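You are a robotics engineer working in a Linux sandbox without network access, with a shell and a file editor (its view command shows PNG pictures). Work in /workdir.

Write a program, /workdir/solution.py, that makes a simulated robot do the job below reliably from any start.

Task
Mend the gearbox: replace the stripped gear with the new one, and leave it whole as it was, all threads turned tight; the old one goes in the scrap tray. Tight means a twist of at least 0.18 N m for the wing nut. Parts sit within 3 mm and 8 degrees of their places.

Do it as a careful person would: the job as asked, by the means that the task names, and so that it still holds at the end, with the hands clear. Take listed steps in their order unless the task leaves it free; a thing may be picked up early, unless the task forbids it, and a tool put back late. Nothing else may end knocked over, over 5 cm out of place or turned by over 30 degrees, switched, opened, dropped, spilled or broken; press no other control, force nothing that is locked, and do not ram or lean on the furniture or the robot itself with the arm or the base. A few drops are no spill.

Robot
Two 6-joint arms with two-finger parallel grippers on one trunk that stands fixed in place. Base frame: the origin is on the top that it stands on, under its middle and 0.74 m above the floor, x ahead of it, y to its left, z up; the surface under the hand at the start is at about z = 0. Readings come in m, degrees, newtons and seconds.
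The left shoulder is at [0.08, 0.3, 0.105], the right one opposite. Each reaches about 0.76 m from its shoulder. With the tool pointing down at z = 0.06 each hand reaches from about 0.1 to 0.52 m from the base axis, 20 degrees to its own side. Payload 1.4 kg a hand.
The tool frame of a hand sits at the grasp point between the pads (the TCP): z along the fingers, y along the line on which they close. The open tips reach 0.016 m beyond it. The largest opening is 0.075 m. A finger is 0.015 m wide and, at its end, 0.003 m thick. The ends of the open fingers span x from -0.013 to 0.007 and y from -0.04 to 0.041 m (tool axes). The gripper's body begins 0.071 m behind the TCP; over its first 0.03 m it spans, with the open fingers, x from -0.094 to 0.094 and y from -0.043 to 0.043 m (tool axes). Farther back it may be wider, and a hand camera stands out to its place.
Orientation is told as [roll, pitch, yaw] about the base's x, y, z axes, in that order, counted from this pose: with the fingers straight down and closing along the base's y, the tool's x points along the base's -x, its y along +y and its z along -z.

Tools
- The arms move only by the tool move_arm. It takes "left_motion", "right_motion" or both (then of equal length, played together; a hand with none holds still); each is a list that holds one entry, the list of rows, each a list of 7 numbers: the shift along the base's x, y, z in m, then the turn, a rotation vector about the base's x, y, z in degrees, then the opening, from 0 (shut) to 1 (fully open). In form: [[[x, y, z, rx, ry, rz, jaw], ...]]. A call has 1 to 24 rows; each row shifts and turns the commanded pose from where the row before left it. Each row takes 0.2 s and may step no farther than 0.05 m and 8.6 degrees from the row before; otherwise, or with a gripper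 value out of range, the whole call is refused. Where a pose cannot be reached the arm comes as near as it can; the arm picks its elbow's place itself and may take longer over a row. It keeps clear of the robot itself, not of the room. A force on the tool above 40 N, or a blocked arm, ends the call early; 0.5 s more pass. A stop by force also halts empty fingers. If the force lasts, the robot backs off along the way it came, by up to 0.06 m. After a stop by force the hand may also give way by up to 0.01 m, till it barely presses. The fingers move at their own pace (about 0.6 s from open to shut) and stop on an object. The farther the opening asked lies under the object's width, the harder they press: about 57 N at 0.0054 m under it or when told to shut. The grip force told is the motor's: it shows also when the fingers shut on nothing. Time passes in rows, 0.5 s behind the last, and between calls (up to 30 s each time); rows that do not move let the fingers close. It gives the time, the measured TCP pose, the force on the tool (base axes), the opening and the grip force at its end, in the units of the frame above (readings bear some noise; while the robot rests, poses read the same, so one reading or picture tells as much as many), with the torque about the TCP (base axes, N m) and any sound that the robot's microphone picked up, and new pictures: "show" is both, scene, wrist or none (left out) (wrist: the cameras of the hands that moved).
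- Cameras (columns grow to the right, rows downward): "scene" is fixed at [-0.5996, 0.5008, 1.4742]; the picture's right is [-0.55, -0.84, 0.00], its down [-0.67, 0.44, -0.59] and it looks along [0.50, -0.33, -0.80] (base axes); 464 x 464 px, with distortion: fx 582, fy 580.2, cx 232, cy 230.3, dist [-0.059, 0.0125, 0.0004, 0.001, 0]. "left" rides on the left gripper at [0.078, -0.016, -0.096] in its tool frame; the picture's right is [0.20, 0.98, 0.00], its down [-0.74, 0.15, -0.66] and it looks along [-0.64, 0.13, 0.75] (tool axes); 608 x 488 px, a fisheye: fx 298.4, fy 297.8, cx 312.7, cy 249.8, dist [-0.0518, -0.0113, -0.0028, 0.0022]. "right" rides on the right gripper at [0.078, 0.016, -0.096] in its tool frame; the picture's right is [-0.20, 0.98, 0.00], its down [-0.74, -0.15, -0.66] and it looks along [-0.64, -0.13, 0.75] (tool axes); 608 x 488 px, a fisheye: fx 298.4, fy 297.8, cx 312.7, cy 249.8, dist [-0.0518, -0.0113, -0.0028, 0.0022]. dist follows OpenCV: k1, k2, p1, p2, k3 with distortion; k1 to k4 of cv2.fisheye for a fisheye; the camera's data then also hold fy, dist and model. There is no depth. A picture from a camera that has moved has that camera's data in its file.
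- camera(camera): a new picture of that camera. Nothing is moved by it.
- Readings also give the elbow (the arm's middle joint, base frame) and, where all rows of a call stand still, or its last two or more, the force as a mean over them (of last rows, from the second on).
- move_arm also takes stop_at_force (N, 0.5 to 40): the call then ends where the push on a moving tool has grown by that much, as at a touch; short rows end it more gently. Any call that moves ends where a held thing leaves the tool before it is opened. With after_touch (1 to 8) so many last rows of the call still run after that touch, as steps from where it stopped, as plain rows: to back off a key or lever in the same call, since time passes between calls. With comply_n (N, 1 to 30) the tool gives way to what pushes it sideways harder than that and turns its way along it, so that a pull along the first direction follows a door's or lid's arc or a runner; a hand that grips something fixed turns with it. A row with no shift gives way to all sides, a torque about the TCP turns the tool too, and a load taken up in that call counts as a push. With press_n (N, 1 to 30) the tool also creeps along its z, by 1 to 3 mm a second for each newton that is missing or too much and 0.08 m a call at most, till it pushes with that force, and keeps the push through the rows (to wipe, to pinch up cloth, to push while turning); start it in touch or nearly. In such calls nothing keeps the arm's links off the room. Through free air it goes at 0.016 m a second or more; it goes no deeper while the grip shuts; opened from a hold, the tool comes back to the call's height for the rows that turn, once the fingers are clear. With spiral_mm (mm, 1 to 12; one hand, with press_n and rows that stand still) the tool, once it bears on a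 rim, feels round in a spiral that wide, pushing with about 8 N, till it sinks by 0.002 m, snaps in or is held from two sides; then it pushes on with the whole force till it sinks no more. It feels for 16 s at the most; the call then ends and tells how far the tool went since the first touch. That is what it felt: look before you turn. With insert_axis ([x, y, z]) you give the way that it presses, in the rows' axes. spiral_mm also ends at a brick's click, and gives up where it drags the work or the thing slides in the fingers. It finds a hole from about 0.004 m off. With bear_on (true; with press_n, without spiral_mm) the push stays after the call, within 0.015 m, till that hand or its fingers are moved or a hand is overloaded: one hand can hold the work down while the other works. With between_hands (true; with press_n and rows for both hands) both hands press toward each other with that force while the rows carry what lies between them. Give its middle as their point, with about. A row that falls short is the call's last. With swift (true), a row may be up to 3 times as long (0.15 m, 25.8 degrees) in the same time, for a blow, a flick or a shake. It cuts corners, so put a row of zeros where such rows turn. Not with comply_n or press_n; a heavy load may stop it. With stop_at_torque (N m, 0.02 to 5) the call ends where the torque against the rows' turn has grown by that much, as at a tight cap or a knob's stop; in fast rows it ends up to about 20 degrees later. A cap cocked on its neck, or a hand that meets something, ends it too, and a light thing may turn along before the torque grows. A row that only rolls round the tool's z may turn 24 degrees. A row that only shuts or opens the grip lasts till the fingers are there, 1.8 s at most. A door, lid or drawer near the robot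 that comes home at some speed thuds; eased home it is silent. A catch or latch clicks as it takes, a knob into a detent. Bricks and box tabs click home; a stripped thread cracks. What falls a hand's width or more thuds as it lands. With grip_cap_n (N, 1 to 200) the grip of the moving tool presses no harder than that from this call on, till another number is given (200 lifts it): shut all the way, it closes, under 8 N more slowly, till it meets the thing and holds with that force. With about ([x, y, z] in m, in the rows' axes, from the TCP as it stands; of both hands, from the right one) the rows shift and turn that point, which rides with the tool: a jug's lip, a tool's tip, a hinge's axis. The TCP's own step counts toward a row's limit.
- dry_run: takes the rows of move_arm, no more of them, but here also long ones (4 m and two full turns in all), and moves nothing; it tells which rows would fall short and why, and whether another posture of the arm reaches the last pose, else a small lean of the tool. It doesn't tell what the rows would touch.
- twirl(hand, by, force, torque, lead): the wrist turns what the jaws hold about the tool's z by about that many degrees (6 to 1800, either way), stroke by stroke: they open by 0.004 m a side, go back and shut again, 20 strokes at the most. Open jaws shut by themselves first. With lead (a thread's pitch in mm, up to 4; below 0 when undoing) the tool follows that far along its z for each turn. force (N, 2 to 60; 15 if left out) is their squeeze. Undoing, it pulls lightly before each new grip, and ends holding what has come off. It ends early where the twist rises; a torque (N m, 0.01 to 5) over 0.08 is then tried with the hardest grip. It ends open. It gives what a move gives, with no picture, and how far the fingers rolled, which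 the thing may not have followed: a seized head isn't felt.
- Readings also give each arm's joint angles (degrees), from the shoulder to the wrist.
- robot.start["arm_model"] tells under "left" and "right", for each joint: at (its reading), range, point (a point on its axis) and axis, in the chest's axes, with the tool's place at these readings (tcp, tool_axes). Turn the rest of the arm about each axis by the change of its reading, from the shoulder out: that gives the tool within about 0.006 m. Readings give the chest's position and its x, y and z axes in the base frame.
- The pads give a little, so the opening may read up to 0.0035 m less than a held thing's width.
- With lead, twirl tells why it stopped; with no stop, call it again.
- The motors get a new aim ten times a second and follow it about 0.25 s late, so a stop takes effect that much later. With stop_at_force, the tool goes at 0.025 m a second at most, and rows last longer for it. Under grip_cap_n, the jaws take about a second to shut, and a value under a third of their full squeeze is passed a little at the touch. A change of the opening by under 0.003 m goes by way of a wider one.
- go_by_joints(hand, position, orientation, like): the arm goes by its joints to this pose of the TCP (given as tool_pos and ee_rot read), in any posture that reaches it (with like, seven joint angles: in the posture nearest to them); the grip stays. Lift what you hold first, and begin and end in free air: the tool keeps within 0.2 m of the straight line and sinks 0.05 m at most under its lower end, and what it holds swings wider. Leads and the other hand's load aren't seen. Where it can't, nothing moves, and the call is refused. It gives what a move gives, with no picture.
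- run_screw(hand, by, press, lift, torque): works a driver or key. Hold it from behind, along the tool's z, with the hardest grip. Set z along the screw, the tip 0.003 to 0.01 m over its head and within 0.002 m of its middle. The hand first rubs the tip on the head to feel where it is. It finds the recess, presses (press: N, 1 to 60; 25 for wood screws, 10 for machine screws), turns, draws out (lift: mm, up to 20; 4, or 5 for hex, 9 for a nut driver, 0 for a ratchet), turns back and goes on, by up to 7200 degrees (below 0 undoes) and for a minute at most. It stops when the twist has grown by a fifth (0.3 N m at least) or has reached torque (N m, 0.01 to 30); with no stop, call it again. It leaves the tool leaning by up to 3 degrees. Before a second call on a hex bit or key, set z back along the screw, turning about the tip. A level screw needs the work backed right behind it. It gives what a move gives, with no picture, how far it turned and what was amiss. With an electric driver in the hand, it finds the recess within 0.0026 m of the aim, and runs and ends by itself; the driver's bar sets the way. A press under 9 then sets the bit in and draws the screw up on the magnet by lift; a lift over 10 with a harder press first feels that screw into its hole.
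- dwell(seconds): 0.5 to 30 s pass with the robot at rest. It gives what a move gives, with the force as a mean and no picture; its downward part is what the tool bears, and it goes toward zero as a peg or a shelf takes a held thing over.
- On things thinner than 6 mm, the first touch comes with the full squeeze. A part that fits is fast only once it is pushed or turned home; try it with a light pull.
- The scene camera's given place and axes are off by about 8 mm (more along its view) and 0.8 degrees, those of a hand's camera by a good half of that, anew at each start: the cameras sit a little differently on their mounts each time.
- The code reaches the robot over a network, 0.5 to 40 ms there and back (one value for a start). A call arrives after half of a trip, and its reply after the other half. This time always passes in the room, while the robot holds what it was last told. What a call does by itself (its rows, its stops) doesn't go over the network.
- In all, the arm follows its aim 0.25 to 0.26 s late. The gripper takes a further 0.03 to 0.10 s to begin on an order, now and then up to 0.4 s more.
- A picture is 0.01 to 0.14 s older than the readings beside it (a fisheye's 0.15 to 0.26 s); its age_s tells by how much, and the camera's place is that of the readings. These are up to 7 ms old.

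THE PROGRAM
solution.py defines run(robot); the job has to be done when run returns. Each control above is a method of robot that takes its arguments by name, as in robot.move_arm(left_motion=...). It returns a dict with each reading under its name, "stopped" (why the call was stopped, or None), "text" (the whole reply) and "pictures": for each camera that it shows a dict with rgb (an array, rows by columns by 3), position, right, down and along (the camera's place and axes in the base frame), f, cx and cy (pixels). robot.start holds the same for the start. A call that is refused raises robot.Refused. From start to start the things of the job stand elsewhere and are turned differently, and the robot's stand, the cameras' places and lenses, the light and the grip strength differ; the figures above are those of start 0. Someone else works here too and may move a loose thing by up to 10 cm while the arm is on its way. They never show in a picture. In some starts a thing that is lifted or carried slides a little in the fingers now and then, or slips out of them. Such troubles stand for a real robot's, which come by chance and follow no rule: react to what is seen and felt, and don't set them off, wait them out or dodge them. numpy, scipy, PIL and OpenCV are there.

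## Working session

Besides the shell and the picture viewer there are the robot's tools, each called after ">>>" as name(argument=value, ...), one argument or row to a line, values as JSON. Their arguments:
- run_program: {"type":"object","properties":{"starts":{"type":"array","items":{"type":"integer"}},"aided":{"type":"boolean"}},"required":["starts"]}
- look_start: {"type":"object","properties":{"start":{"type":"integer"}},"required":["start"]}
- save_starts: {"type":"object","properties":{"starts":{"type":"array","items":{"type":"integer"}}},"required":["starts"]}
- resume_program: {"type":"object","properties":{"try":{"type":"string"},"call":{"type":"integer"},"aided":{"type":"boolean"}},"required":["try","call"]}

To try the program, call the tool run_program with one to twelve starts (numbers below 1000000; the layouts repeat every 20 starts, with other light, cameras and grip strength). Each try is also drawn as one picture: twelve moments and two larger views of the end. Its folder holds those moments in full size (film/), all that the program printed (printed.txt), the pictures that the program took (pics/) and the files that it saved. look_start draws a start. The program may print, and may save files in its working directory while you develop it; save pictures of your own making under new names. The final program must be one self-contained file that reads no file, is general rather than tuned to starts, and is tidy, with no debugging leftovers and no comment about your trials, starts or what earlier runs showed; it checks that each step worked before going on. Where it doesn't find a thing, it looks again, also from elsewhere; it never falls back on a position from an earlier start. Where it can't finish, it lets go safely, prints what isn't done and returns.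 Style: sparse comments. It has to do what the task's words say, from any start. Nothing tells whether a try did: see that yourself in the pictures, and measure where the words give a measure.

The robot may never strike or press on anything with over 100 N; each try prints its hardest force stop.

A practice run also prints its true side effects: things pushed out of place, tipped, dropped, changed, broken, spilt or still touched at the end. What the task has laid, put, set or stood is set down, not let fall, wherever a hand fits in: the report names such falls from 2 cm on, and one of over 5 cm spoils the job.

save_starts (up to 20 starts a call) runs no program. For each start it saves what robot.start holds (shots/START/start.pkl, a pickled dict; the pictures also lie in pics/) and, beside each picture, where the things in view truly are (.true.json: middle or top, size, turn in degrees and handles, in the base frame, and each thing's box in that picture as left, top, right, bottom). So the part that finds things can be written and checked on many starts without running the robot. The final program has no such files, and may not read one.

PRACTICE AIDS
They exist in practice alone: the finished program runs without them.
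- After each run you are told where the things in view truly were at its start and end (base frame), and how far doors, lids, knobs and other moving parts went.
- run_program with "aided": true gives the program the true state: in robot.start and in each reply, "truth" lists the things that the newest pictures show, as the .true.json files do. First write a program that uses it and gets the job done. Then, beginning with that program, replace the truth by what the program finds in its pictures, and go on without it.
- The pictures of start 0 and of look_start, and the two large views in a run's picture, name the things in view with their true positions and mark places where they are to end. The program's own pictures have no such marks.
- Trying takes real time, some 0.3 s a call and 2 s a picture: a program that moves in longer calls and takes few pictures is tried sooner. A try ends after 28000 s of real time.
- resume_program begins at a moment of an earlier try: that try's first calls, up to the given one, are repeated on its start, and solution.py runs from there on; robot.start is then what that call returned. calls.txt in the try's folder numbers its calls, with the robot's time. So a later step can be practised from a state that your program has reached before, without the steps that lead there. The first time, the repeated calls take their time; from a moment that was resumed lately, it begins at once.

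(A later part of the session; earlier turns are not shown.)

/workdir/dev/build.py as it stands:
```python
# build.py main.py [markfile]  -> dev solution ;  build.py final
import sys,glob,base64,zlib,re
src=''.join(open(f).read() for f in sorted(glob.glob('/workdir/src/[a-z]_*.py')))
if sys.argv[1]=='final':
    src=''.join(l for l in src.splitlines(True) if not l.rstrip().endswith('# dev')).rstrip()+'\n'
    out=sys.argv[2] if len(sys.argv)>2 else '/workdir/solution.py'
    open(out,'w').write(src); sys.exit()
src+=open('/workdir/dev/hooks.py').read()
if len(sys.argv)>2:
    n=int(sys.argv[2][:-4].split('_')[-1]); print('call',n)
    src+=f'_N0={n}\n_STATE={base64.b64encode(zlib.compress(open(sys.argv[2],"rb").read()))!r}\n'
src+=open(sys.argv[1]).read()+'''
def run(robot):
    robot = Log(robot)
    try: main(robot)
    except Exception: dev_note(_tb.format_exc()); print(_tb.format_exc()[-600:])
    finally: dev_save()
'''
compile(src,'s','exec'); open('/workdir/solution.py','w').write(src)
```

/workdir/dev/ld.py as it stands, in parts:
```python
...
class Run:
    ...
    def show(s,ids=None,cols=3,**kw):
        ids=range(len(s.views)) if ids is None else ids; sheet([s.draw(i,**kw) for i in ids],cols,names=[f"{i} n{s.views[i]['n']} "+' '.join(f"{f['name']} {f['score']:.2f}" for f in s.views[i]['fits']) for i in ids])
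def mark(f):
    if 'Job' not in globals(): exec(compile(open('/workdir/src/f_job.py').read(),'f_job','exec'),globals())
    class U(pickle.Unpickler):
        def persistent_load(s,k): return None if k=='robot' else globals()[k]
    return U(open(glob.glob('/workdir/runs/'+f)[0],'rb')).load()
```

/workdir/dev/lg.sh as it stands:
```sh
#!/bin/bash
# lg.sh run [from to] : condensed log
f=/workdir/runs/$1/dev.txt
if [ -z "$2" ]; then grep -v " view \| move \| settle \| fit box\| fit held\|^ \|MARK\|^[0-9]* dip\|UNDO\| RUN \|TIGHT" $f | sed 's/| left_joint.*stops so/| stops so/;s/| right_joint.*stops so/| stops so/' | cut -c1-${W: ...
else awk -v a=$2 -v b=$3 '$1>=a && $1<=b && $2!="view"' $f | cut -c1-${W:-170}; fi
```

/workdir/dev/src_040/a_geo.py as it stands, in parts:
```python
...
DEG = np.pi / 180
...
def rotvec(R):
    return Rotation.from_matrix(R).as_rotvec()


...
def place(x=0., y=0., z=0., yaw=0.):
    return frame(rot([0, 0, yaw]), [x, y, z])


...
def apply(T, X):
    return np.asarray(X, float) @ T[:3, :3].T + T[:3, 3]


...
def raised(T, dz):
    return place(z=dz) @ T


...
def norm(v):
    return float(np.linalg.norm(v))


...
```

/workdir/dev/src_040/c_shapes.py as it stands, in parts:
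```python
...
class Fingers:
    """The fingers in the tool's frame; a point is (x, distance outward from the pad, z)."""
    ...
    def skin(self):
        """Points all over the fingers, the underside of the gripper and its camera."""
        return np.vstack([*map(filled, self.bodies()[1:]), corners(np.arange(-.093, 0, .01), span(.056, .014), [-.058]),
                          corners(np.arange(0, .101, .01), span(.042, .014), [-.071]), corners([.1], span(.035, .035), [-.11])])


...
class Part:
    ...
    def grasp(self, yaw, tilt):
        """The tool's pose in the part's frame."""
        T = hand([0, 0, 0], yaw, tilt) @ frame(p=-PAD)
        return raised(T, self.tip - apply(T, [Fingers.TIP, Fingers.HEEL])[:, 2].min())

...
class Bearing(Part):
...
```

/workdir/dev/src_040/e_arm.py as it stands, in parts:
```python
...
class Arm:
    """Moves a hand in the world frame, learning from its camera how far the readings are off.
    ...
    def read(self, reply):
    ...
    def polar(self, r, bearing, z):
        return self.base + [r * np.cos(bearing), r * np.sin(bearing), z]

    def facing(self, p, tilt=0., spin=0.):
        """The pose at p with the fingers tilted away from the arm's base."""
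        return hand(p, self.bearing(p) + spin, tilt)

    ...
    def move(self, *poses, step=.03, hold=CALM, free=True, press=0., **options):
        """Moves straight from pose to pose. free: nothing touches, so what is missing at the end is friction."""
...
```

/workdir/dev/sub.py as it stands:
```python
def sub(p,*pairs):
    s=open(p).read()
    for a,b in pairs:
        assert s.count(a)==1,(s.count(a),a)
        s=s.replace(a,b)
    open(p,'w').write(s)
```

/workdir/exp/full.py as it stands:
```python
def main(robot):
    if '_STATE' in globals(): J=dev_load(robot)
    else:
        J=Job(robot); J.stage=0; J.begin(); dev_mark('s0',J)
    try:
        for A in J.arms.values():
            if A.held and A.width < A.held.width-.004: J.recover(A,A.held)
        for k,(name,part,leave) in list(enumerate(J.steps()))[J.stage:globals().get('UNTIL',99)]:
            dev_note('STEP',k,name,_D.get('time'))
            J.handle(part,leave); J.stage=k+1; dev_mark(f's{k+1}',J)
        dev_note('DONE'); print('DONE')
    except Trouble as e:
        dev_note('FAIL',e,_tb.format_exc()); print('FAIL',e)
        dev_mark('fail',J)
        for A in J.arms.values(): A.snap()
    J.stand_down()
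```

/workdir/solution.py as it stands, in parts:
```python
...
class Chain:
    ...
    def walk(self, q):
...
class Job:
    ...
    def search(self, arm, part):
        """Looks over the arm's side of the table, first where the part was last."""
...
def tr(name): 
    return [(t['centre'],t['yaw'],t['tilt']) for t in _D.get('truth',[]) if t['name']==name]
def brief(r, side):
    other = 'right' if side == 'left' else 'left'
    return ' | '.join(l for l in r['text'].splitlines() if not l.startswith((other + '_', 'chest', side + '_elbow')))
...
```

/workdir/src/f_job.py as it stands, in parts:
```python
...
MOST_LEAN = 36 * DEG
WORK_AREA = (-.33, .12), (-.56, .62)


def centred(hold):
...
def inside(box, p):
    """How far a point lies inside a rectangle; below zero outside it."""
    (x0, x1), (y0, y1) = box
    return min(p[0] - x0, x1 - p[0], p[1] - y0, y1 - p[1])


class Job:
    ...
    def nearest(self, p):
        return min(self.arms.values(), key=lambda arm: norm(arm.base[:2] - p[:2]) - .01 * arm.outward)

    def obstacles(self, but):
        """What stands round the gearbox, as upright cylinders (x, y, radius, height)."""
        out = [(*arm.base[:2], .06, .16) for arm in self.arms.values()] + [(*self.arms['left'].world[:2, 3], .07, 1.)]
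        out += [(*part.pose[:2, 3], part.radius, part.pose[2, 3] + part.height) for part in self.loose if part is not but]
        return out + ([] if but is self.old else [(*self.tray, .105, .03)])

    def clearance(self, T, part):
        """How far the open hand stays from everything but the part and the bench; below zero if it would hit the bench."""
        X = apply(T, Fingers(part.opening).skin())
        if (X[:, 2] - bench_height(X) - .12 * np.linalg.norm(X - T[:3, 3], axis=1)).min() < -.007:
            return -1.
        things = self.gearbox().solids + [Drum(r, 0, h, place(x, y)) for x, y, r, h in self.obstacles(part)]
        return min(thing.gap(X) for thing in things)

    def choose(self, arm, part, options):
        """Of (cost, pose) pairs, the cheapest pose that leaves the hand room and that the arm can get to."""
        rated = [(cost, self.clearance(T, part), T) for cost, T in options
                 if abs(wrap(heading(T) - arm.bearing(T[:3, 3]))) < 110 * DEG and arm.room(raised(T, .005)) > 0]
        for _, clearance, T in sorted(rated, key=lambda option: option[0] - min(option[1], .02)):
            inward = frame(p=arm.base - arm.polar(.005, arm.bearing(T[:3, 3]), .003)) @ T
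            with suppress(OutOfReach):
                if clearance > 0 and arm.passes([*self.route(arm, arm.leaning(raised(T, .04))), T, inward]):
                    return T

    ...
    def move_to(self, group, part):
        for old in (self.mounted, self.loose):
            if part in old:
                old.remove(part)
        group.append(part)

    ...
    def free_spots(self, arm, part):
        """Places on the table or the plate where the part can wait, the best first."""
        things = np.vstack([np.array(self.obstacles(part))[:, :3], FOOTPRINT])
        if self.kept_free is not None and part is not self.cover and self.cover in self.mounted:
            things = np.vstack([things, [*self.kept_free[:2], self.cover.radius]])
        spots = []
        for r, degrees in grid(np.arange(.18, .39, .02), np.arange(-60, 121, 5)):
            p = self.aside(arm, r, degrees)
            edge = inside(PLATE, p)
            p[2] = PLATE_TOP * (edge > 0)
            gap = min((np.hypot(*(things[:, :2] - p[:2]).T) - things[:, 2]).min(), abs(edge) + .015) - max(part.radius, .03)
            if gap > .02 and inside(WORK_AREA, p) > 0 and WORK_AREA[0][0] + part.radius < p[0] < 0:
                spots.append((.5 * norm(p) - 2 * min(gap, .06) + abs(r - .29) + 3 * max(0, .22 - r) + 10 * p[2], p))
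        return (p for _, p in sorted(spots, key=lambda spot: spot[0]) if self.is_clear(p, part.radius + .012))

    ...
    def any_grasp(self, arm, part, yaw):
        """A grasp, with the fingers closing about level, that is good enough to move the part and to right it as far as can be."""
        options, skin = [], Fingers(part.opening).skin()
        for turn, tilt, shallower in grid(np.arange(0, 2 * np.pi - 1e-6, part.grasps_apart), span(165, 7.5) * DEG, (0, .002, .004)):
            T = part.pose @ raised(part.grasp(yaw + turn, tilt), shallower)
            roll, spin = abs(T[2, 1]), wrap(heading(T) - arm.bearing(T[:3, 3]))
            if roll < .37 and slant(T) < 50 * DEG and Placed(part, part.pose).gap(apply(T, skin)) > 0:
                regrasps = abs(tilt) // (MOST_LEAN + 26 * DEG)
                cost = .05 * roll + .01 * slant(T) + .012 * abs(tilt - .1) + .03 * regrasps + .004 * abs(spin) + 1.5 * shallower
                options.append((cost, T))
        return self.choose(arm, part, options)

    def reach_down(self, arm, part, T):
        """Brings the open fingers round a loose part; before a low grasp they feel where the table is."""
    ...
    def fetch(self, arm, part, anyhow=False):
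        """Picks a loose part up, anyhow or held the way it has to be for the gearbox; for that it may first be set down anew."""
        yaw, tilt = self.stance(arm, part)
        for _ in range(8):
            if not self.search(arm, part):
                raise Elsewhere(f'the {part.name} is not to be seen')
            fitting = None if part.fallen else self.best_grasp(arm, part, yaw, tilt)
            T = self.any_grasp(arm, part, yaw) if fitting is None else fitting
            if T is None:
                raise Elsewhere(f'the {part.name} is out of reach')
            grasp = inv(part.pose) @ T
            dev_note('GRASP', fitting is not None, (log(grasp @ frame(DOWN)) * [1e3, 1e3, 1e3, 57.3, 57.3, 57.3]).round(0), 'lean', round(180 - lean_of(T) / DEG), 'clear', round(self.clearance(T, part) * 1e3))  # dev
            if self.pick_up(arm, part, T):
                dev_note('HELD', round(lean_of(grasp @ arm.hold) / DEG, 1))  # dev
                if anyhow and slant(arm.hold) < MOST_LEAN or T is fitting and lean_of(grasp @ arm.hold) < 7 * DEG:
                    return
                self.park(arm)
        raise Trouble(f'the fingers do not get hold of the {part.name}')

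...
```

View /tmp/m2.png

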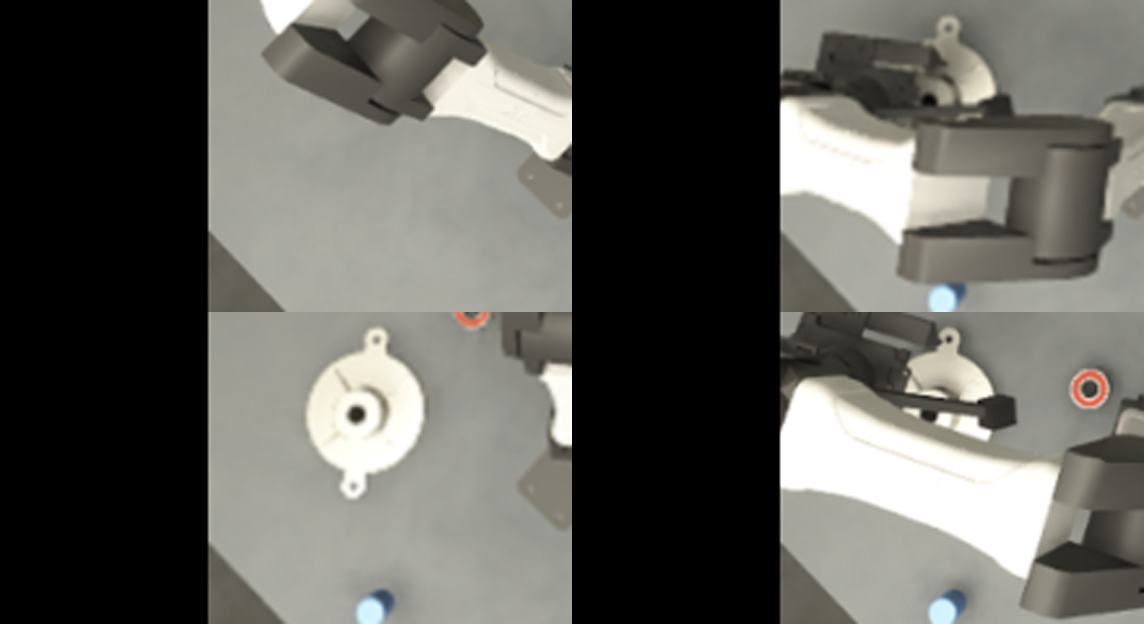

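```bash
cd /workdir && cat > exp/near.py <<'E'
def main(robot):
    A=Arm(robot,'left',np.eye(4)); P=Bearing('b',place())
    A.move(A.facing(A.polar(.2,.3,.08)))
    for r in (.085,.1,.115):
        print('r',r)
        for spin in (0,-30,-45,-60,-75,-90,-105,45,75,90):
            row=[]
            for tilt in (15,0,-7.5,-15,-22.5,-30):
                T=place(*A.polar(r,.3,0))@P.grasp(.3+spin*DEG,tilt*DEG)
                rows=[];last=A.aim
                for S in (raised(T,.04),T):
                    rows.append([*(S - last)[:3, 3].tolist(), *np.degrees(rotvec(S[:3, :3] @ last[:3, :3].T)).tolist(), .8]); last=S
                t=robot.dry_run(left_motion=[rows])['text']
                X=apply(T,Fingers(.06).skin()); X=X[X[:,2]<.16]
                gap=(np.hypot(*(X[:,:2]-A.base[:2]).T).min())*1e3
                row.append(('ok' if 'fall short' not in t else 'r2' if 'row 1' not in t else '--')+f'{gap:3.0f}')
            print(f'{spin:5}',*row,sep='  ')
E
python dev/build.py exp/near.py
```

```text
(no output)
```

>>> run_program(
  starts=[17],
  aided=true,
)

```text
start 17: the program ran to its end; ended at 5 s after 181 calls; force stops 0; side effects: none; picture: runs/042_start17/film.png
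truly, at the start (base frame, m): new gear middle [0.279, 0.184, 0.018], turned -111.0 degrees; gearbox cover middle [0.26, 0.0, 0.072], turned -90.0 degrees; wing nut middle [0.26, 0.073, 0.073], turned -90.0 degrees; spline cap middle [0.26, 0.0, 0.108], turned -90.0 degrees; scrap tray top [0.27, -0.32, 0.004], turned -90.0 degrees; scrap tray middle [0.27, -0.32, 0.015], turned -90.0 degrees; leaflet middle [0.565, 0.012, 0.133], turned -94.0 degrees; parts bin middle [0.615, -0.53, 0.063], turned -88.0 degrees
truly, at the end (base frame, m): new gear middle [0.279, 0.184, 0.018], turned -111.0 degrees; gearbox cover middle [0.26, 0.0, 0.072], turned -90.0 degrees; wing nut middle [0.26, 0.073, 0.073], turned -90.0 degrees; spline cap middle [0.26, 0.0, 0.108], turned -90.0 degrees; scrap tray top [0.27, -0.32, 0.004], turned -90.0 degrees; scrap tray middle [0.27, -0.32, 0.015], turned -90.0 degrees; parts bin middle [0.615, -0.53, 0.063], turned -88.0 degrees; leaflet middle [0.565, 0.012, 0.133], turned -94.0 degrees
r 0.085
    0  --  4  --  4  --  0  --  8  -- 22  -- 38
  -30  --  4  --  3  --  4  --  3  -- 11  -- 26
  -45  -- 18  -- 18  -- 18  -- 18  -- 18  -- 22
  -60  -- 26  -- 32  -- 32  -- 32  -- 32  -- 32
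  -75  -- 25  -- 30  -- 35  -- 40  -- 40  -- 40
  -90  -- 29  -- 29  -- 28  -- 30  -- 34  -- 39
 -105  -- 26  -- 26  -- 26  -- 26  -- 25  -- 26
   45  -- 18  -- 18  -- 18  r2 18  r2 18  r2 22
   75  -- 25  -- 30  -- 35  -- 40  -- 40  -- 40
   90  -- 29  -- 29  -- 28  -- 30  -- 34  -- 39
r 0.1
    0  --  1  --  1  -- 10  -- 23  r2 37  ok 53
  -30  --  8  --  9  --  9  -- 13  r2 25  r2 40
  -45  -- 29  -- 29  -- 29  -- 29  r2 30  r2 37
  -60  -- 41  -- 45  -- 45  -- 45  r2 45  r2 45
  -75  -- 40  -- 44  -- 49  -- 54  -- 55  -- 55
  -90  -- 44  -- 43  -- 43  -- 44  -- 47  -- 51
 -105  -- 41  -- 41  -- 41  -- 41  -- 40  -- 40
   45  -- 29  r2 29  ok 29  ok 29  ok 30  ok 37
   75  -- 40  -- 44  -- 49  -- 54  -- 55  -- 55
   90  -- 44  -- 43  -- 43  -- 44  -- 47  -- 51
r 0.115
    0  --  3  -- 14  -- 25  r2 38  r2 52  ok 68
  -30  -- 16  -- 16  -- 18  r2 28  r2 40  ok 54
  -45  -- 39  r2 39  r2 39  r2 40  r2 44  ok 52
  -60  -- 55  -- 58  ok 58  ok 58  ok 58  ok 58
  -75  -- 55  -- 59  -- 63  -- 68  ok 69  ok 69
  -90  -- 59  -- 58  -- 58  -- 59  -- 61  -- 64
 -105  -- 55  -- 55  -- 55  -- 55  -- 55  -- 54
   45  r2 39  ok 39  ok 39  ok 40  ok 44  ok 52
   75  -- 55  -- 59  -- 63  -- 68  ok 69  ok 69
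   90  -- 59  -- 58  -- 58  -- 59  -- 61  -- 64
```

```bash
cd /workdir && python - <<'E'
exec(open('dev/sub.py').read())
sub('src/f_job.py',
("""WORK_AREA = (-.33, .12), (-.56, .62)
""","""WORK_AREA = (-.33, .12), (-.56, .62)
WIDE_BERTH, CLOSE_BERTH = .06, .015
"""),
('''    def obstacles(self, but):
        """What stands round the gearbox, as upright cylinders (x, y, radius, height)."""
        out = [(*arm.base[:2], .06, .16) for arm''','''    def obstacles(self, but, berth=WIDE_BERTH):
        """What stands round the gearbox, as upright cylinders (x, y, radius, height); berth is the radius of the arms' bases."""
        out = [(*arm.base[:2], berth, .16) for arm'''),
("    def clearance(self, T, part):","    def clearance(self, T, part, berth):"),
("for x, y, r, h in self.obstacles(part)]","for x, y, r, h in self.obstacles(part, berth)]"),
("    def choose(self, arm, part, options):","    def choose(self, arm, part, options, berth=WIDE_BERTH):"),
("(cost, self.clearance(T, part), T)","(cost, self.clearance(T, part, berth), T)"),
("""                options.append((cost, T))
        return self.choose(arm, part, options)
""","""                options.append((cost, T))
        roomy = self.choose(arm, part, options)
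        return self.choose(arm, part, options, CLOSE_BERTH) if roomy is None else roomy
"""),
("round(self.clearance(T, part) * 1e3))","round(self.clearance(T, part, WIDE_BERTH) * 1e3))"),
("""            if gap > .02 and inside(WORK_AREA, p) > 0 and WORK_AREA[0][0] + part.radius < p[0] < 0:
                spots.append((.5 * norm(p) - 2 * min(gap, .06) + abs(r - .29) + 3 * max(0, .22 - r) + 10 * p[2], p))
""","""            if gap > .02 and inside(WORK_AREA, p) > 0 and WORK_AREA[0][0] + part.radius < p[0] < .06 - part.radius:
                cramped = max(0, .24 - r) + max(0, p[0])
                spots.append((.5 * norm(p) - 2 * min(gap, .06) + abs(r - .29) + 3 * cramped + 10 * p[2], p))
"""))
E
cat > /tmp/t6.py <<'E'
import sys
exec(open('dev/ld.py').read())
exec(compile(open(sys.argv[1]+'/f_job.py').read(),'f_job','exec'),globals())
rs=[]
for d in sorted(glob.glob('runs/039_*')+glob.glob('runs/041_*')):
    f=glob.glob(d+'/mark_s0_*')
    if not f: continue
    J=mark(f[0][5:]); J.kept_free=None; J.kept_free=next(J.free_spots(J.nearest([0,0]),J.cover),None)
    row=[]
    for P in (J.cap,*J.nuts,J.cover,J.bearing):
        A=J.nearest(P.seat[:2,3]); J.move_to([],P); p=next(J.free_spots(A,P),None)
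        if p is None: row.append('NONE'); continue
        P.pose=place(*p); J.loose.append(P); r=norm(p[:2]-A.base[:2]); rs.append(r)
        row.append(f'{r*100:.0f}({p[0]*100:+.0f},{p[1]*100:+.0f})')
    print(d[-3:],*row)
print(np.unique(np.round(rs,2),return_counts=True))
E
python /tmp/t6.py dev/src_040 | tail -8; python /tmp/t6.py src
```

```text
175 30(-3,+36) 28(-11,+42) 28(-22,+48) 22(-19,+2) 22(-11,+33)
176 26(-12,+3) 24(-3,+15) 26(-12,-12) 28(-2,+41) 22(-3,+27)
177 28(-14,+57) 28(-26,+58) 28(-4,-51) 26(-0,+45) 20(-1,+30)
178 28(-27,+46) 22(-31,+38) 22(-22,+41) 30(-5,+45) 30(-20,+49)
179 24(-12,+3) 24(-0,+26) 28(-17,+51) 30(-1,+43) 28(-29,+52)
180 26(-12,+2) 26(-1,+16) 24(-13,-14) 28(-7,+46) 20(-12,+9)
181 26(-13,-2) 26(-0,+16) 22(-4,+22) 28(-6,+40) 28(-24,+48)
(array([0.2 , 0.22, 0.24, 0.26, 0.28, 0.3 , 0.36]), array([ 6, 15, 19, 17, 44, 13,  1]))
160 26(-12,+2) 26(-0,+16) 26(-12,-13) 28(-7,+46) 28(-25,+53)
161 26(-13,-2) 24(-2,+16) 28(-24,+48) 28(-6,+40) 22(-4,+24)
162 24(-12,-3) 28(-20,+46) 30(-30,+48) 28(-3,+36) 32(-11,+47)
163 28(-15,-3) 28(-1,+19) 30(-1,+31) 30(-14,+47) 24(-12,+4)
164 26(-12,-1) 30(-1,+20) 24(-3,-15) 28(-18,-50) 32(-5,-48)
166 24(-0,+16) 28(-22,+58) 28(-3,-51) 28(-4,+53) 26(-31,+54)
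167 24(-12,+10) 24(-0,+33) 24(-12,-8) 28(-3,+49) 28(-19,+59)
168 28(-16,-4) 28(-2,+18) 24(-13,+4) 28(-8,+39) 26(-4,+25)
169 30(-1,+21) 24(-7,+16) 30(-14,+45) 24(-18,-1) 28(-27,+48)
170 28(-14,+0) 28(-14,+12) 22(-13,-7) 28(-18,-50) 26(-3,-15)
171 28(-12,+0) 28(-4,+18) 22(-13,-6) 28(-17,-50) 24(-4,-14)
164 26(-12,-1) 30(-1,+20) 24(-3,-15) 28(-18,-50) 32(-5,-48)
165 28(-22,+48) 26(-31,+43) 24(+2,+30) 28(-6,+44) 32(-17,+52)
172 24(-13,-2) 24(-1,+17) 28(-25,+47) 28(-7,+41) 22(-4,+25)
173 28(+0,+16) 22(-13,+11) 24(-13,-9) 28(-3,+49) 24(-0,+34)
174 28(-23,+47) 24(-30,+41) 36(-17,+55) 28(-4,+42) 36(-30,+54)
175 28(-16,-3) 24(-13,+4) 32(+2,+15) 30(-8,+42) 32(+2,+29)
176 26(-12,+3) 24(-3,+15) 26(-12,-12) 28(-4,+43) 24(-2,+29)
177 24(+2,+34) 28(-21,+58) 28(-4,-51) 28(-3,+51) 28(-31,+56)
178 28(-27,+46) 26(+1,+34) 24(+4,+17) 28(-11,+45) 32(-23,+51)
179 24(-12,+3) 24(-0,+26) 28(+3,+19) 28(-3,+42) 28(-19,+52)
180 26(-12,+2) 26(-1,+16) 24(-13,-14) 28(-7,+46) 28(-25,+53)
181 26(-13,-2) 26(-0,+16) 28(-24,+48) 28(-6,+40) 22(-4,+22)
(array([0.22, 0.24, 0.26, 0.28, 0.3 , 0.32, 0.36]), array([ 6, 27, 17, 48,  8,  7,  2]))
```

```bash
cd /workdir && (echo "UNTIL=8"; cat exp/full.py) > exp/until.py && python dev/build.py exp/until.py runs/041_start177/mark_fail_423.pkl
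```

```text
call 423
```

>>> resume_program(
  try="041_start177",
  call=423,
)

```text
start 177: the program ran to its end; ended at 635 s after 250 calls; force stops 0; side effects: none; picture: runs/043_start177/film.png
truly, at the start (base frame, m): new gear middle [0.279, 0.184, 0.018], turned -111.0 degrees; gearbox cover middle [0.26, 0.0, 0.072], turned -90.0 degrees; wing nut middle [0.26, 0.073, 0.073], turned -90.0 degrees; wing nut middle [0.26, -0.073, 0.073], turned -90.0 degrees; spline cap middle [0.26, 0.0, 0.108], turned -90.0 degrees; scrap tray top [0.27, -0.32, 0.004], turned -90.0 degrees; scrap tray middle [0.27, -0.32, 0.015], turned -90.0 degrees; leaflet middle [0.565, 0.012, 0.133], turned -94.0 degrees; parts bin middle [0.615, -0.53, 0.063], turned -88.0 degrees
truly, at the end (base frame, m): new gear middle [0.26, 0.0, 0.051], turned -150.0 degrees; shaft bearing middle [0.26, 0.0, 0.075], turned -88.0 degrees; gearbox cover middle [0.257, 0.448, 0.016], turned -54.0 degrees; wing nut middle [0.23, -0.514, 0.01], turned 109.0 degrees; spline cap middle [0.115, 0.57, 0.016], turned 40.0 degrees; stripped gear middle [0.268, -0.319, 0.022], turned -151.0 degrees; scrap tray top [0.27, -0.32, 0.004], turned -90.0 degrees; scrap tray middle [0.27, -0.32, 0.015], turned -90.0 degrees; parts bin middle [0.615, -0.53, 0.063], turned -88.0 degrees
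DONE
```

```bash
cd /workdir; W=170 dev/lg.sh 043_start177 | head -40; grep " move " runs/043_start177/dev.txt | head -14 | cut -c1-150; python - <<'E'
exec(open('dev/ld.py').read())
R=Run('043_start177'); R.show(range(6),3,sc=.7)
E
```

```text
423 STEP 7 fit the bearing None
427 fit bearing 0.86 192 [-103.58  327.13    1.06    0.2    -0.2    -0.  ]
616 GRASP False [ 1. -0. 18.  1. 15. -9.] lean 15 clear -33
618 fit bearing 0.78 195 [-105.2   327.47    2.63    0.17   -0.02   -0.  ]
620 SHORT time_s: 567.2 | left_tool_pos: [0.1544, 0.3303, 0.0156] | left_ee_rot: [-1.5, 13.0, 45.0] | left_force: [0.2, 0.1, 7.7] | left_moment: [0.13, 0.16, -0.03] | lef
621 TOUCH -6.2 [1.9, 2.1, 7.6]
622 fit bearing 0.79 195 [-104.    327.62   -4.01   -0.     -0.06    0.  ]
628 HELD 0.3
630 ANCHOR [ 0.3 -0.1 -0.1] [ 0.  -0.1  0.   0.  -0.1 -0.1 -0.1] None
637 fit bearing 0.8 195 [ 28.29 279.35   1.52   0.06  -0.    -0.  ]
639 fit bearing 0.79 199 [ 29.02 278.84   1.81   0.    -0.03  -0.  ]
640 GRASP True [ -1.   1.  18.  -1.  -2. -55.] lean 2 clear 53
642 fit bearing 0.84 199 [ 29.36 278.7    0.74  -0.06  -0.13   0.  ]
645 TOUCH -3.9 [-1.0, 0.0, 2.1]
646 fit bearing 0.81 199 [ 29.32 279.33  -1.64  -0.13   0.04  -0.  ]
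651 HELD 0.6
663 ENTER bearing [ -0.5  -0.  110.2   2.3   2.    0.9]
665 SEAT bearing [-0.  -0.  69.1 -0.1  0.   0.9] [2.0, -3.8, 6.6] []
669 fit shaft bearing 0.77 161 [-0.07  0.07  0.48  0.03  0.05 -0.  ]
669 DONE
673 real 1165 sim 634.9
425 move 22 [-0.01 -0.79  0.62  0.22 -0.02 -0.1 ] [-3.8  1.7  0.3  0.   0.   0.1] [3.3, -0.1, 2.8] 
426 move 6 [ 0.02  0.66 -0.01 -0.35  0.09 -0.13] [ 1.7  0.8 -1.7  0.   0.3 -0.2] [3.0, 1.5, 2.3] 
617 move 8 [ 0.23 -0.61 -0.04 -0.   -0.01  0.52] [ 1.2 -0.5  0.9  0.5 -0.5  0.2] [0.9, -1.1, 2.8] 
619 move 4 [-0.26 -0.26 -0.08 -0.06  0.09 -0.55] [ 0.3  1.8  0.4  0.2 -0.4 -0.3] [0.4, 0.1, 1.7] 
620 move 3 [-0.41  1.23  1.57 -3.18  0.3  -0.69] [-0.7  0.9 -9.6  0.  -0.2 -0.3] [0.2, 0.1, 7.7] 
628 move 4 [-0.02  0.93 -1.02  2.74 -0.24 -0.05] [-5.8 -4.4  7.1 -1.8  2.4  0. ] [0.2, -0.7, -4.2] 
631 move 16 [ 0.06  0.23 -0.32  0.95  0.15 -0.06] [-2.4  0.5  1.8  0.3  0.9 -0.2] [0.6, 0.3, 2.1] 
633 move 6 [ 0.09  0.57  1.06 -1.05 -0.05 -0.12] [-3.1 -0.2 -6.6 -0.   0.6 -0.3] [3.1, 1.0, 9.1] 
636 move 5 [-0.06 -0.36  0.38  0.05  0.01 -0.03] [-2.   0.6  0.5  0.   0.1  0.1] [0.3, -0.3, -2.8] 
638 move 4 [0.   0.27 0.19 0.13 0.21 0.01] [-1.3  0.8 -1.6  0.3  0.6  0. ] [2.7, -1.1, 1.5] 
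641 move 10 [-0.16 -0.04  0.21 -0.28 -0.18  0.45] [-0.2  0.  -0.9 -0.3 -0.1  0.8] [3.6, 0.1, 0.6] 
643 move 4 [ 0.03 -0.3  -0.03 -0.02  0.07  0.19] [ 0.7 -0.2  1.3 -0.  -0.4  0.2] [0.8, 0.8, 2.4] 
644 move 3 [-0.15  0.77  1.35 -2.31 -0.2  -0.49] [ 1.1  0.4 -9.2 -0.3 -0.3 -0.4] [-1.8, -0.4, 14.1] 
651 move 4 [-0.06 -0.26 -0.29  0.27 -0.08  0.24] [ 0.5 -0.2  2.2 -0.2 -0.3  0.4] [-1.0, 0.4, -3.3] 
```

View /tmp/m.png

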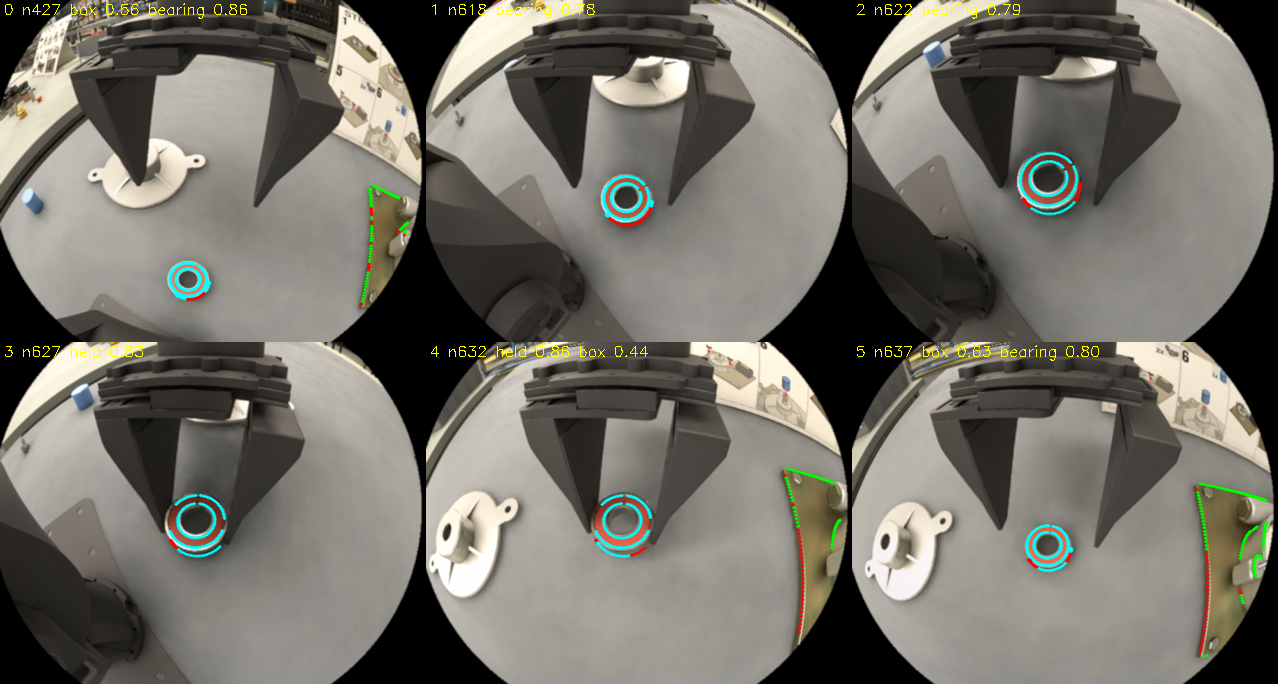

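```bash
cd /workdir && python dev/build.py final && rm -rf dev/src_044 && cp -r src dev/src_044 && cp solution.py dev/final_044.py && python - <<'E'
import ast,re,builtins,collections
s=open('solution.py').read(); t=ast.parse(s)
print(len(s.splitlines()),'lines; longest',max(map(len,s.splitlines())))
print([w for w in ('dev_','open(','pickle','truth','_tb','brief(','tr(','TODO') if re.search(r'(?<![a-z_])'+re.escape(w),s)])
defs=[n.name for n in ast.walk(t) if isinstance(n,(ast.FunctionDef,ast.ClassDef))]
defs+=[x.id for n in t.body if isinstance(n,ast.Assign) for tg in n.targets for x in ast.walk(tg) if isinstance(x,ast.Name)]
print('used once:',[d for d in set(defs) if len(re.findall(r'\b'+d+r'\b',s))<2])
attrs=collections.Counter(n.attr for n in ast.walk(t) if isinstance(n,ast.Attribute) and isinstance(n.ctx,ast.Load))
print('unread attrs:',{n.attr for n in ast.walk(t) if isinstance(n,ast.Attribute) and isinstance(n.ctx,ast.Store) and not attrs[n.attr]})
for f in ast.walk(t):
    if isinstance(f,ast.FunctionDef):
        st={n.id for n in ast.walk(f) if isinstance(n,ast.Name) and isinstance(n.ctx,ast.Store)}|{a.arg for a in f.args.args}
        ld={n.id for n in ast.walk(f) if isinstance(n,ast.Name) and isinstance(n.ctx,ast.Load)}
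        u=st-ld-{'_','self'}
        if u: print(f.name,u)
print([l.strip() for l in s.splitlines() if '#' in l])
E
cat src/d_find.py
```

```text
1794 lines; longest 166
[]
used once: []
unread attrs: {'cov', 'edges'}
['# ---------------------------------------------------------------- geometry', '# ---------------------------------------------------------------- pictures', '# ---------------------------------------------------------------- shapes', '# ---------------------------------------------------------------- finding things', 'AHEAD = place(.3)  # the middle of the table between the arms', '# ---------------------------------------------------------------- the arms', "CALM = 3  # still rows after which the arm is at rest even in the camera's delayed picture", '# seeing', '# moving', '# ---------------------------------------------------------------- the job', '# looking', '# getting about', '# taking and leaving', '# putting together', '# wing nuts', '# the whole job']
# ---------------------------------------------------------------- finding things

AHEAD = place(.3)  # the middle of the table between the arms


def yellowness(view):
    """How much more yellow than the table each pixel is; blue is below zero."""
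    s = cv2.GaussianBlur(view.smooth, (0, 0), 1) + 8
    tint = np.log(s[..., :2].min(2) / s[..., 2])
    uv = view.project(grid(np.arange(-.2, .2, .01), np.arange(-.5, .5, .01), [0]))
    tint -= np.percentile(view.sample(tint, uv[view.shows(uv)]), 30)
    return np.where(view.blind, 0, np.clip(tint, -.45, .45)).astype(np.float32)


def match_gearbox(view, tint, poses):
    """Picks, of poses in the camera's frame, the one that best shows the yellowish plate and the blue cap."""
    (x0, x1), (y0, y1) = PLATE
    P = grid(np.arange(x0 - .0325, x1 + .04, .022), np.arange(y0 - .0325, y1 + .04, .022), [PLATE_TOP])
    inside = (P[:, 0] > x0) & (P[:, 0] < x1) & (P[:, 1] > y0) & (P[:, 1] < y1)
    covered = np.hypot(P[:, 0], P[:, 1]) < .07
    covered |= inside & (P[:, 0] > .03) & (P[:, 1] < .06)
    weight = np.where(inside, 1 / (inside & ~covered).sum(), -1 / (~inside).sum())[~covered]
    P = np.vstack([P[~covered], corners((-.005, .005), (-.005, .005), (.102, .116))])
    weight = np.r_[weight, np.full(8, -.04)]
    scores = np.concatenate([view.sample(tint, view.pixels(P @ C[:, :3, :3].transpose(0, 2, 1) + C[:, None, :3, 3])) @ weight
                             for C in np.array_split(poses, len(poses) // 1000 + 1)])
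    return poses[scores.argmax()], scores.max()


def places(*axes):
    x, y, yaw = grid(*axes).T
    T = np.tile(np.eye(4), (len(x), 1, 1))
    T[:, 0, 0] = T[:, 1, 1] = np.cos(yaw)
    T[:, 1, 0], T[:, 0, 1], T[:, 0, 3], T[:, 1, 3] = np.sin(yaw), -np.sin(yaw), x, y
    return T


def find_gearbox(view, shape):
    """The gearbox's pose in the base frame, in which the view's pose is given too. Close up, its edges tell how it is turned."""
    camera, view.T = view.T, inv(AHEAD) @ view.T
    tint = yellowness(view)
    C, _ = match_gearbox(view, tint, inv(camera) @ places(np.arange(.12, .55, .02), span(.3, .02), span(np.pi, 12 * DEG)))
    C, score = match_gearbox(view, tint, C @ places(span(.02, .005), span(.02, .005), span(10 * DEG, 2 * DEG)))
    if view.fisheye:
        fits = [Fit(view, shape, C @ place(yaw=turn), spread(.02, [3, 3, 8]), sigmas=(10, 7, 4, 2, 1.2)) for turn in np.arange(0, 360, 12) * DEG]
        fit = max(fits, key=lambda fit: fit.score)
    else:
        fit = Fit(view, shape, C, spread([.01, .01, .001], [.05, .05, 3]), sigmas=(3, 2, 1.2))
    dev_fit('wide', view, fit, camera @ fit.C)  # dev
    G = camera @ fit.C
    return place(G[0, 3], G[1, 3], 0, yaw_of(G)) if score > .15 and (fit.score > .5 or not view.fisheye) else None


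def edge_field(view, blur):
    """Each pixel's edge strength, as a complex number whose angle is twice that of the edge."""
    tones = cv2.GaussianBlur(view.tones, (0, 0), .8)
    g = (cv2.Sobel(tones, -1, 1, 0) + 1j * cv2.Sobel(tones, -1, 0, 1)) / (8 * (tones[..., :1] + 25))
    field = (g ** 2).sum(2) / ((np.abs(g) ** 2).sum(2) + .025 ** 2) * (view.blind == 0)
    return cv2.GaussianBlur(np.dstack([field.real, field.imag]).astype(np.float32), (0, 0), blur)


def match_edges(view, shape, poses, step, count):
    """Rates world poses, about step apart, by how well the picture has edges where the shape's would be."""
    middle = poses[len(poses) // 2, :3, 3]
    field = edge_field(view, max(.5, .4 * step * view.f[0] / norm(middle - view.T[:3, 3])))
    turns, which = np.unique(poses[:, :3, :3].round(4), axis=0, return_inverse=True)
    scores, to_camera = np.zeros(len(poses)), inv(view.T)
    for i, R in enumerate(turns):
        eye = R.T @ (view.T[:3, 3] - middle)
        X, D = (np.vstack(column) for column in list(zip(*shape.curves(eye)))[:2])
        seen = np.flatnonzero(~Placed(shape, np.eye(4)).hides(eye, X, -.0003))
        seen = seen[np.linspace(0, len(seen) - 1, count).astype(int)]
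        these = which.ravel() == i
        P = apply(to_camera, X[seen] @ R.T + poses[these, None, :3, 3]).astype(np.float32)
        uv = view.pixels(P)
        along = (view.pixels(P + D[seen] @ (to_camera[:3, :3] @ R).T * .001) - uv) @ [1, 1j]
        expected = -(along / np.abs(along)) ** 2
        scores[these] = ((view.sample(field, uv) @ [1, -1j]) * (expected - expected.mean(1, keepdims=True))).real.mean(1)
    return scores


def bench_height(X):
    """The height of the table or the plate under these points."""
    (x0, x1), (y0, y1) = PLATE
    return PLATE_TOP * ((X[..., 0] > x0) & (X[..., 0] < x1) & (X[..., 1] > y0) & (X[..., 1] < y1))


def on_bench(poses):
    poses[:, 2, 3] += bench_height(poses[:, :3, 3])
    return poses


def best_of(part, fits):
    return max(fits, key=lambda fit: fit.score * min(1, fit.count / part.least_edges))


def find_part(view, part, near, reach, others=(), taken=()):
    """The best fit of an upright part that stands within reach of a point, but at none of the points taken."""
    step, winged = max(.002, part.radius / 14), isinstance(part, Nut)
    poses = on_bench(places(near[0] + span(reach, step), near[1] + span(reach, step), np.arange(0, 180 if winged else 1, 15) * DEG))
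    scores, fits = match_edges(view, part, poses, step, 90), []
    cov = spread([.004, .004, .003], [.7, .7, 6 if part.period else .01])
    for x, y in taken:
        scores[np.hypot(poses[:, 0, 3] - x, poses[:, 1, 3] - y) < .015] = -1
    for _ in range(2 if reach < .03 else 10):
        x, y = poses[scores.argmax(), :2, 3]
        scores[np.hypot(poses[:, 0, 3] - x, poses[:, 1, 3] - y) < .007] = -1
        close = on_bench(places(x + span(step, step / 2), y + span(step, step / 2), np.arange(0, part.period + 1e-6, 5 * DEG)))
        rating, yaws = match_edges(view, part, close, step / 2, 250), np.arctan2(close[:, 1, 0], close[:, 0, 0])
        for _ in range(3 if winged else 1):
            best = rating.argmax()
            rating[np.abs(wrap(yaws - yaws[best], np.pi)) < 20 * DEG] = -1
            fits.append(Fit(view, part, inv(view.T) @ close[best], cov, others, (3, 2, 1.2, 1.2)))
    if winged:
        C = best_of(part, fits).C
        fits += [Fit(view, part, C @ place(yaw=turn), cov, others, (3, 2, 1.2, 1.2)) for turn in np.arange(10, 180, 10) * DEG]
    return best_of(part, fits)


def find_fallen(view, part, near, reach, others=(), taken=()):
    """The best fit of a part that lies at any slant within reach of a point, on the bench or on the housing."""
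    step, to_middle = part.radius / 7, place(z=part.height / 2)
    P = grid(near[0] + span(reach, step), near[1] + span(reach, step), (.018, .06, .085))
    P = P[(P[:, 2] < .02) | (np.hypot(P[:, 0], P[:, 1]) < .09) & (P[:, 2] < .05 + part.radius)]
    uv = view.project(P)
    P = P[view.shows(uv) & (view.sample(yellowness(view), uv) < -.2 if isinstance(part, Cap) else True)]
    for at in taken:
        P = P[np.hypot(*(P[:, :2] - at).T) > part.radius]
    found = []
    for tilt in np.radians(part.slants) if len(P) else ():
        for a in np.linspace(0, 2 * np.pi, int(20 * np.sin(tilt)) + 1, endpoint=False):
            poses = np.tile(frame(rot([tilt * np.cos(a), tilt * np.sin(a), 0])) @ inv(to_middle), (len(P), 1, 1))
            poses[:, :3, 3] += P
            scores = match_edges(view, part, poses, step, 70)
            found.append((scores.max(), poses[scores.argmax()]))
    best = [T for _, T in sorted(found, key=lambda one: -one[0])[:14]] or [place(*near)]
    return best_of(part, [refit(view, part, T, others, 30) for T in best])


def refit(view, part, T, others=(), turn_deg=4):
    """The best fit of a part that lies roughly at the pose T."""
    cov, C = spread([.008, .008, .012], [10, 10, turn_deg if part.period else .01]), inv(view.T) @ T
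    return best_of(part, [Fit(view, part, C, cov, others, sigmas) for sigmas in ((3, 2, 1.2, 1.2), (7, 5, 3, 2, 1.2, 1.2))])


def right_way_round(view, cap, T):
    """The cap's pose T or its reverse, as its dark bore shows; where neither end shows, the one nearer its last pose."""
    eye = apply(inv(T), view.T[:3, 3])
    z = cap.height * (eye[2] > cap.height / 2)
    rim, bore = (view.sample(view.smooth[..., 2], view.project(apply(T, circle(r, z)[0]))) + 8 for r in (.0113, .005))
    depth = np.log(np.median(rim) / np.percentile(bore, 25))
    dev_note('END', z, round(abs(eye[2] - z) / norm(eye), 2), round(depth, 2))  # dev
    reverse = (depth > .17) == (z > 0) if abs(eye[2] - z) > .3 * norm(eye) else T[:3, 2] @ cap.pose[:3, 2] < 0
    return T @ frame(DOWN, cap.height * UP) if reverse else T


def find_on_shaft(view, part, others=()):
    """The best fit of a part that is anywhere on its shaft or stud."""
    top, yaws = STUD_TOP if isinstance(part, Nut) else SHAFT_TOP, np.arange(0, part.period + 1e-6, 5 * DEG)
    poses = np.array([place(*part.seat[:2, 3], z, yaw) for z, yaw in grid(np.arange(part.seat[2, 3], top, .001), yaws)])
    C = inv(view.T) @ poses[match_edges(view, part, poses, .001, 250).argmax()]
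    return Fit(view, part, C, spread([.0007, .0007, .003], [1, 1, 4 if part.period else .01]), others, (3, 2, 1.2, 1.2))


def find_turn(view, nut):
    """How a wing nut is turned on its stud."""
    poses = place(*nut.pose[:3, 3]) @ places(span(.002, .001), span(.002, .001), np.arange(0, np.pi, 5 * DEG))
    return yaw_of(poses[match_edges(view, nut, poses, .001, 250).argmax()])


def find_tray(view, near, reach):
    """Where the picture shows a red square of the tray's size, and how clearly."""
    s = view.smooth + 8
    red = np.where(view.blind, 0, np.where(s[..., 0] > 1.7 * s[..., 1:].max(2), 1, -1)).astype(np.float32)
    P = grid(span(.105, .015), span(.105, .015), [.015])
    inside = np.abs(P[:, :2]).max(1) < .08
    weight = np.where(inside, .7 / inside.sum(), -.3 / (~inside).sum())
    for reach, step in ((reach, .02), (.02, .004)):
        poses = places(near[0] + span(reach, step), near[1] + span(reach, step), np.arange(0, 90, 15) * DEG)
        scores = view.sample(red, view.project(P @ poses[:, :3, :3].transpose(0, 2, 1) + poses[:, None, :3, 3])) @ weight
        best = poses[scores.argmax()]
        near = best[:2, 3]
    cov = spread([.008, .008, .002], [.5, .5, 8])
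    fit = max((Fit(view, Tray(), inv(view.T) @ T, cov, (), (8, 4, 2, 1.2)) for T in best @ places(*[span(.01, .01)] * 2, (0, np.pi / 2))),
              key=lambda fit: fit.score * fit.count)
    dev_fit('tray', view, fit, view.T @ fit.C)  # dev
    return (view.T @ fit.C)[:2, 3] if fit.score > .3 else near, scores.max()


def clutter(view, spot, radius):
    """The strongest edge on a round patch of the table, or None where too little of the patch shows."""
    P = grid(span(radius, .003), span(radius, .003), [0])
    uv = view.project(P[np.hypot(P[:, 0], P[:, 1]) <= radius] + spot)
    if view.shows(uv).mean() < .7:
        return None
    if view.busy is None:
        view.busy = np.linalg.norm(edge_field(view, 1.5), axis=2) * (cv2.dilate(view.blind, np.ones((11, 11))) == 0)
    return np.percentile(view.sample(view.busy, uv), 99)
```

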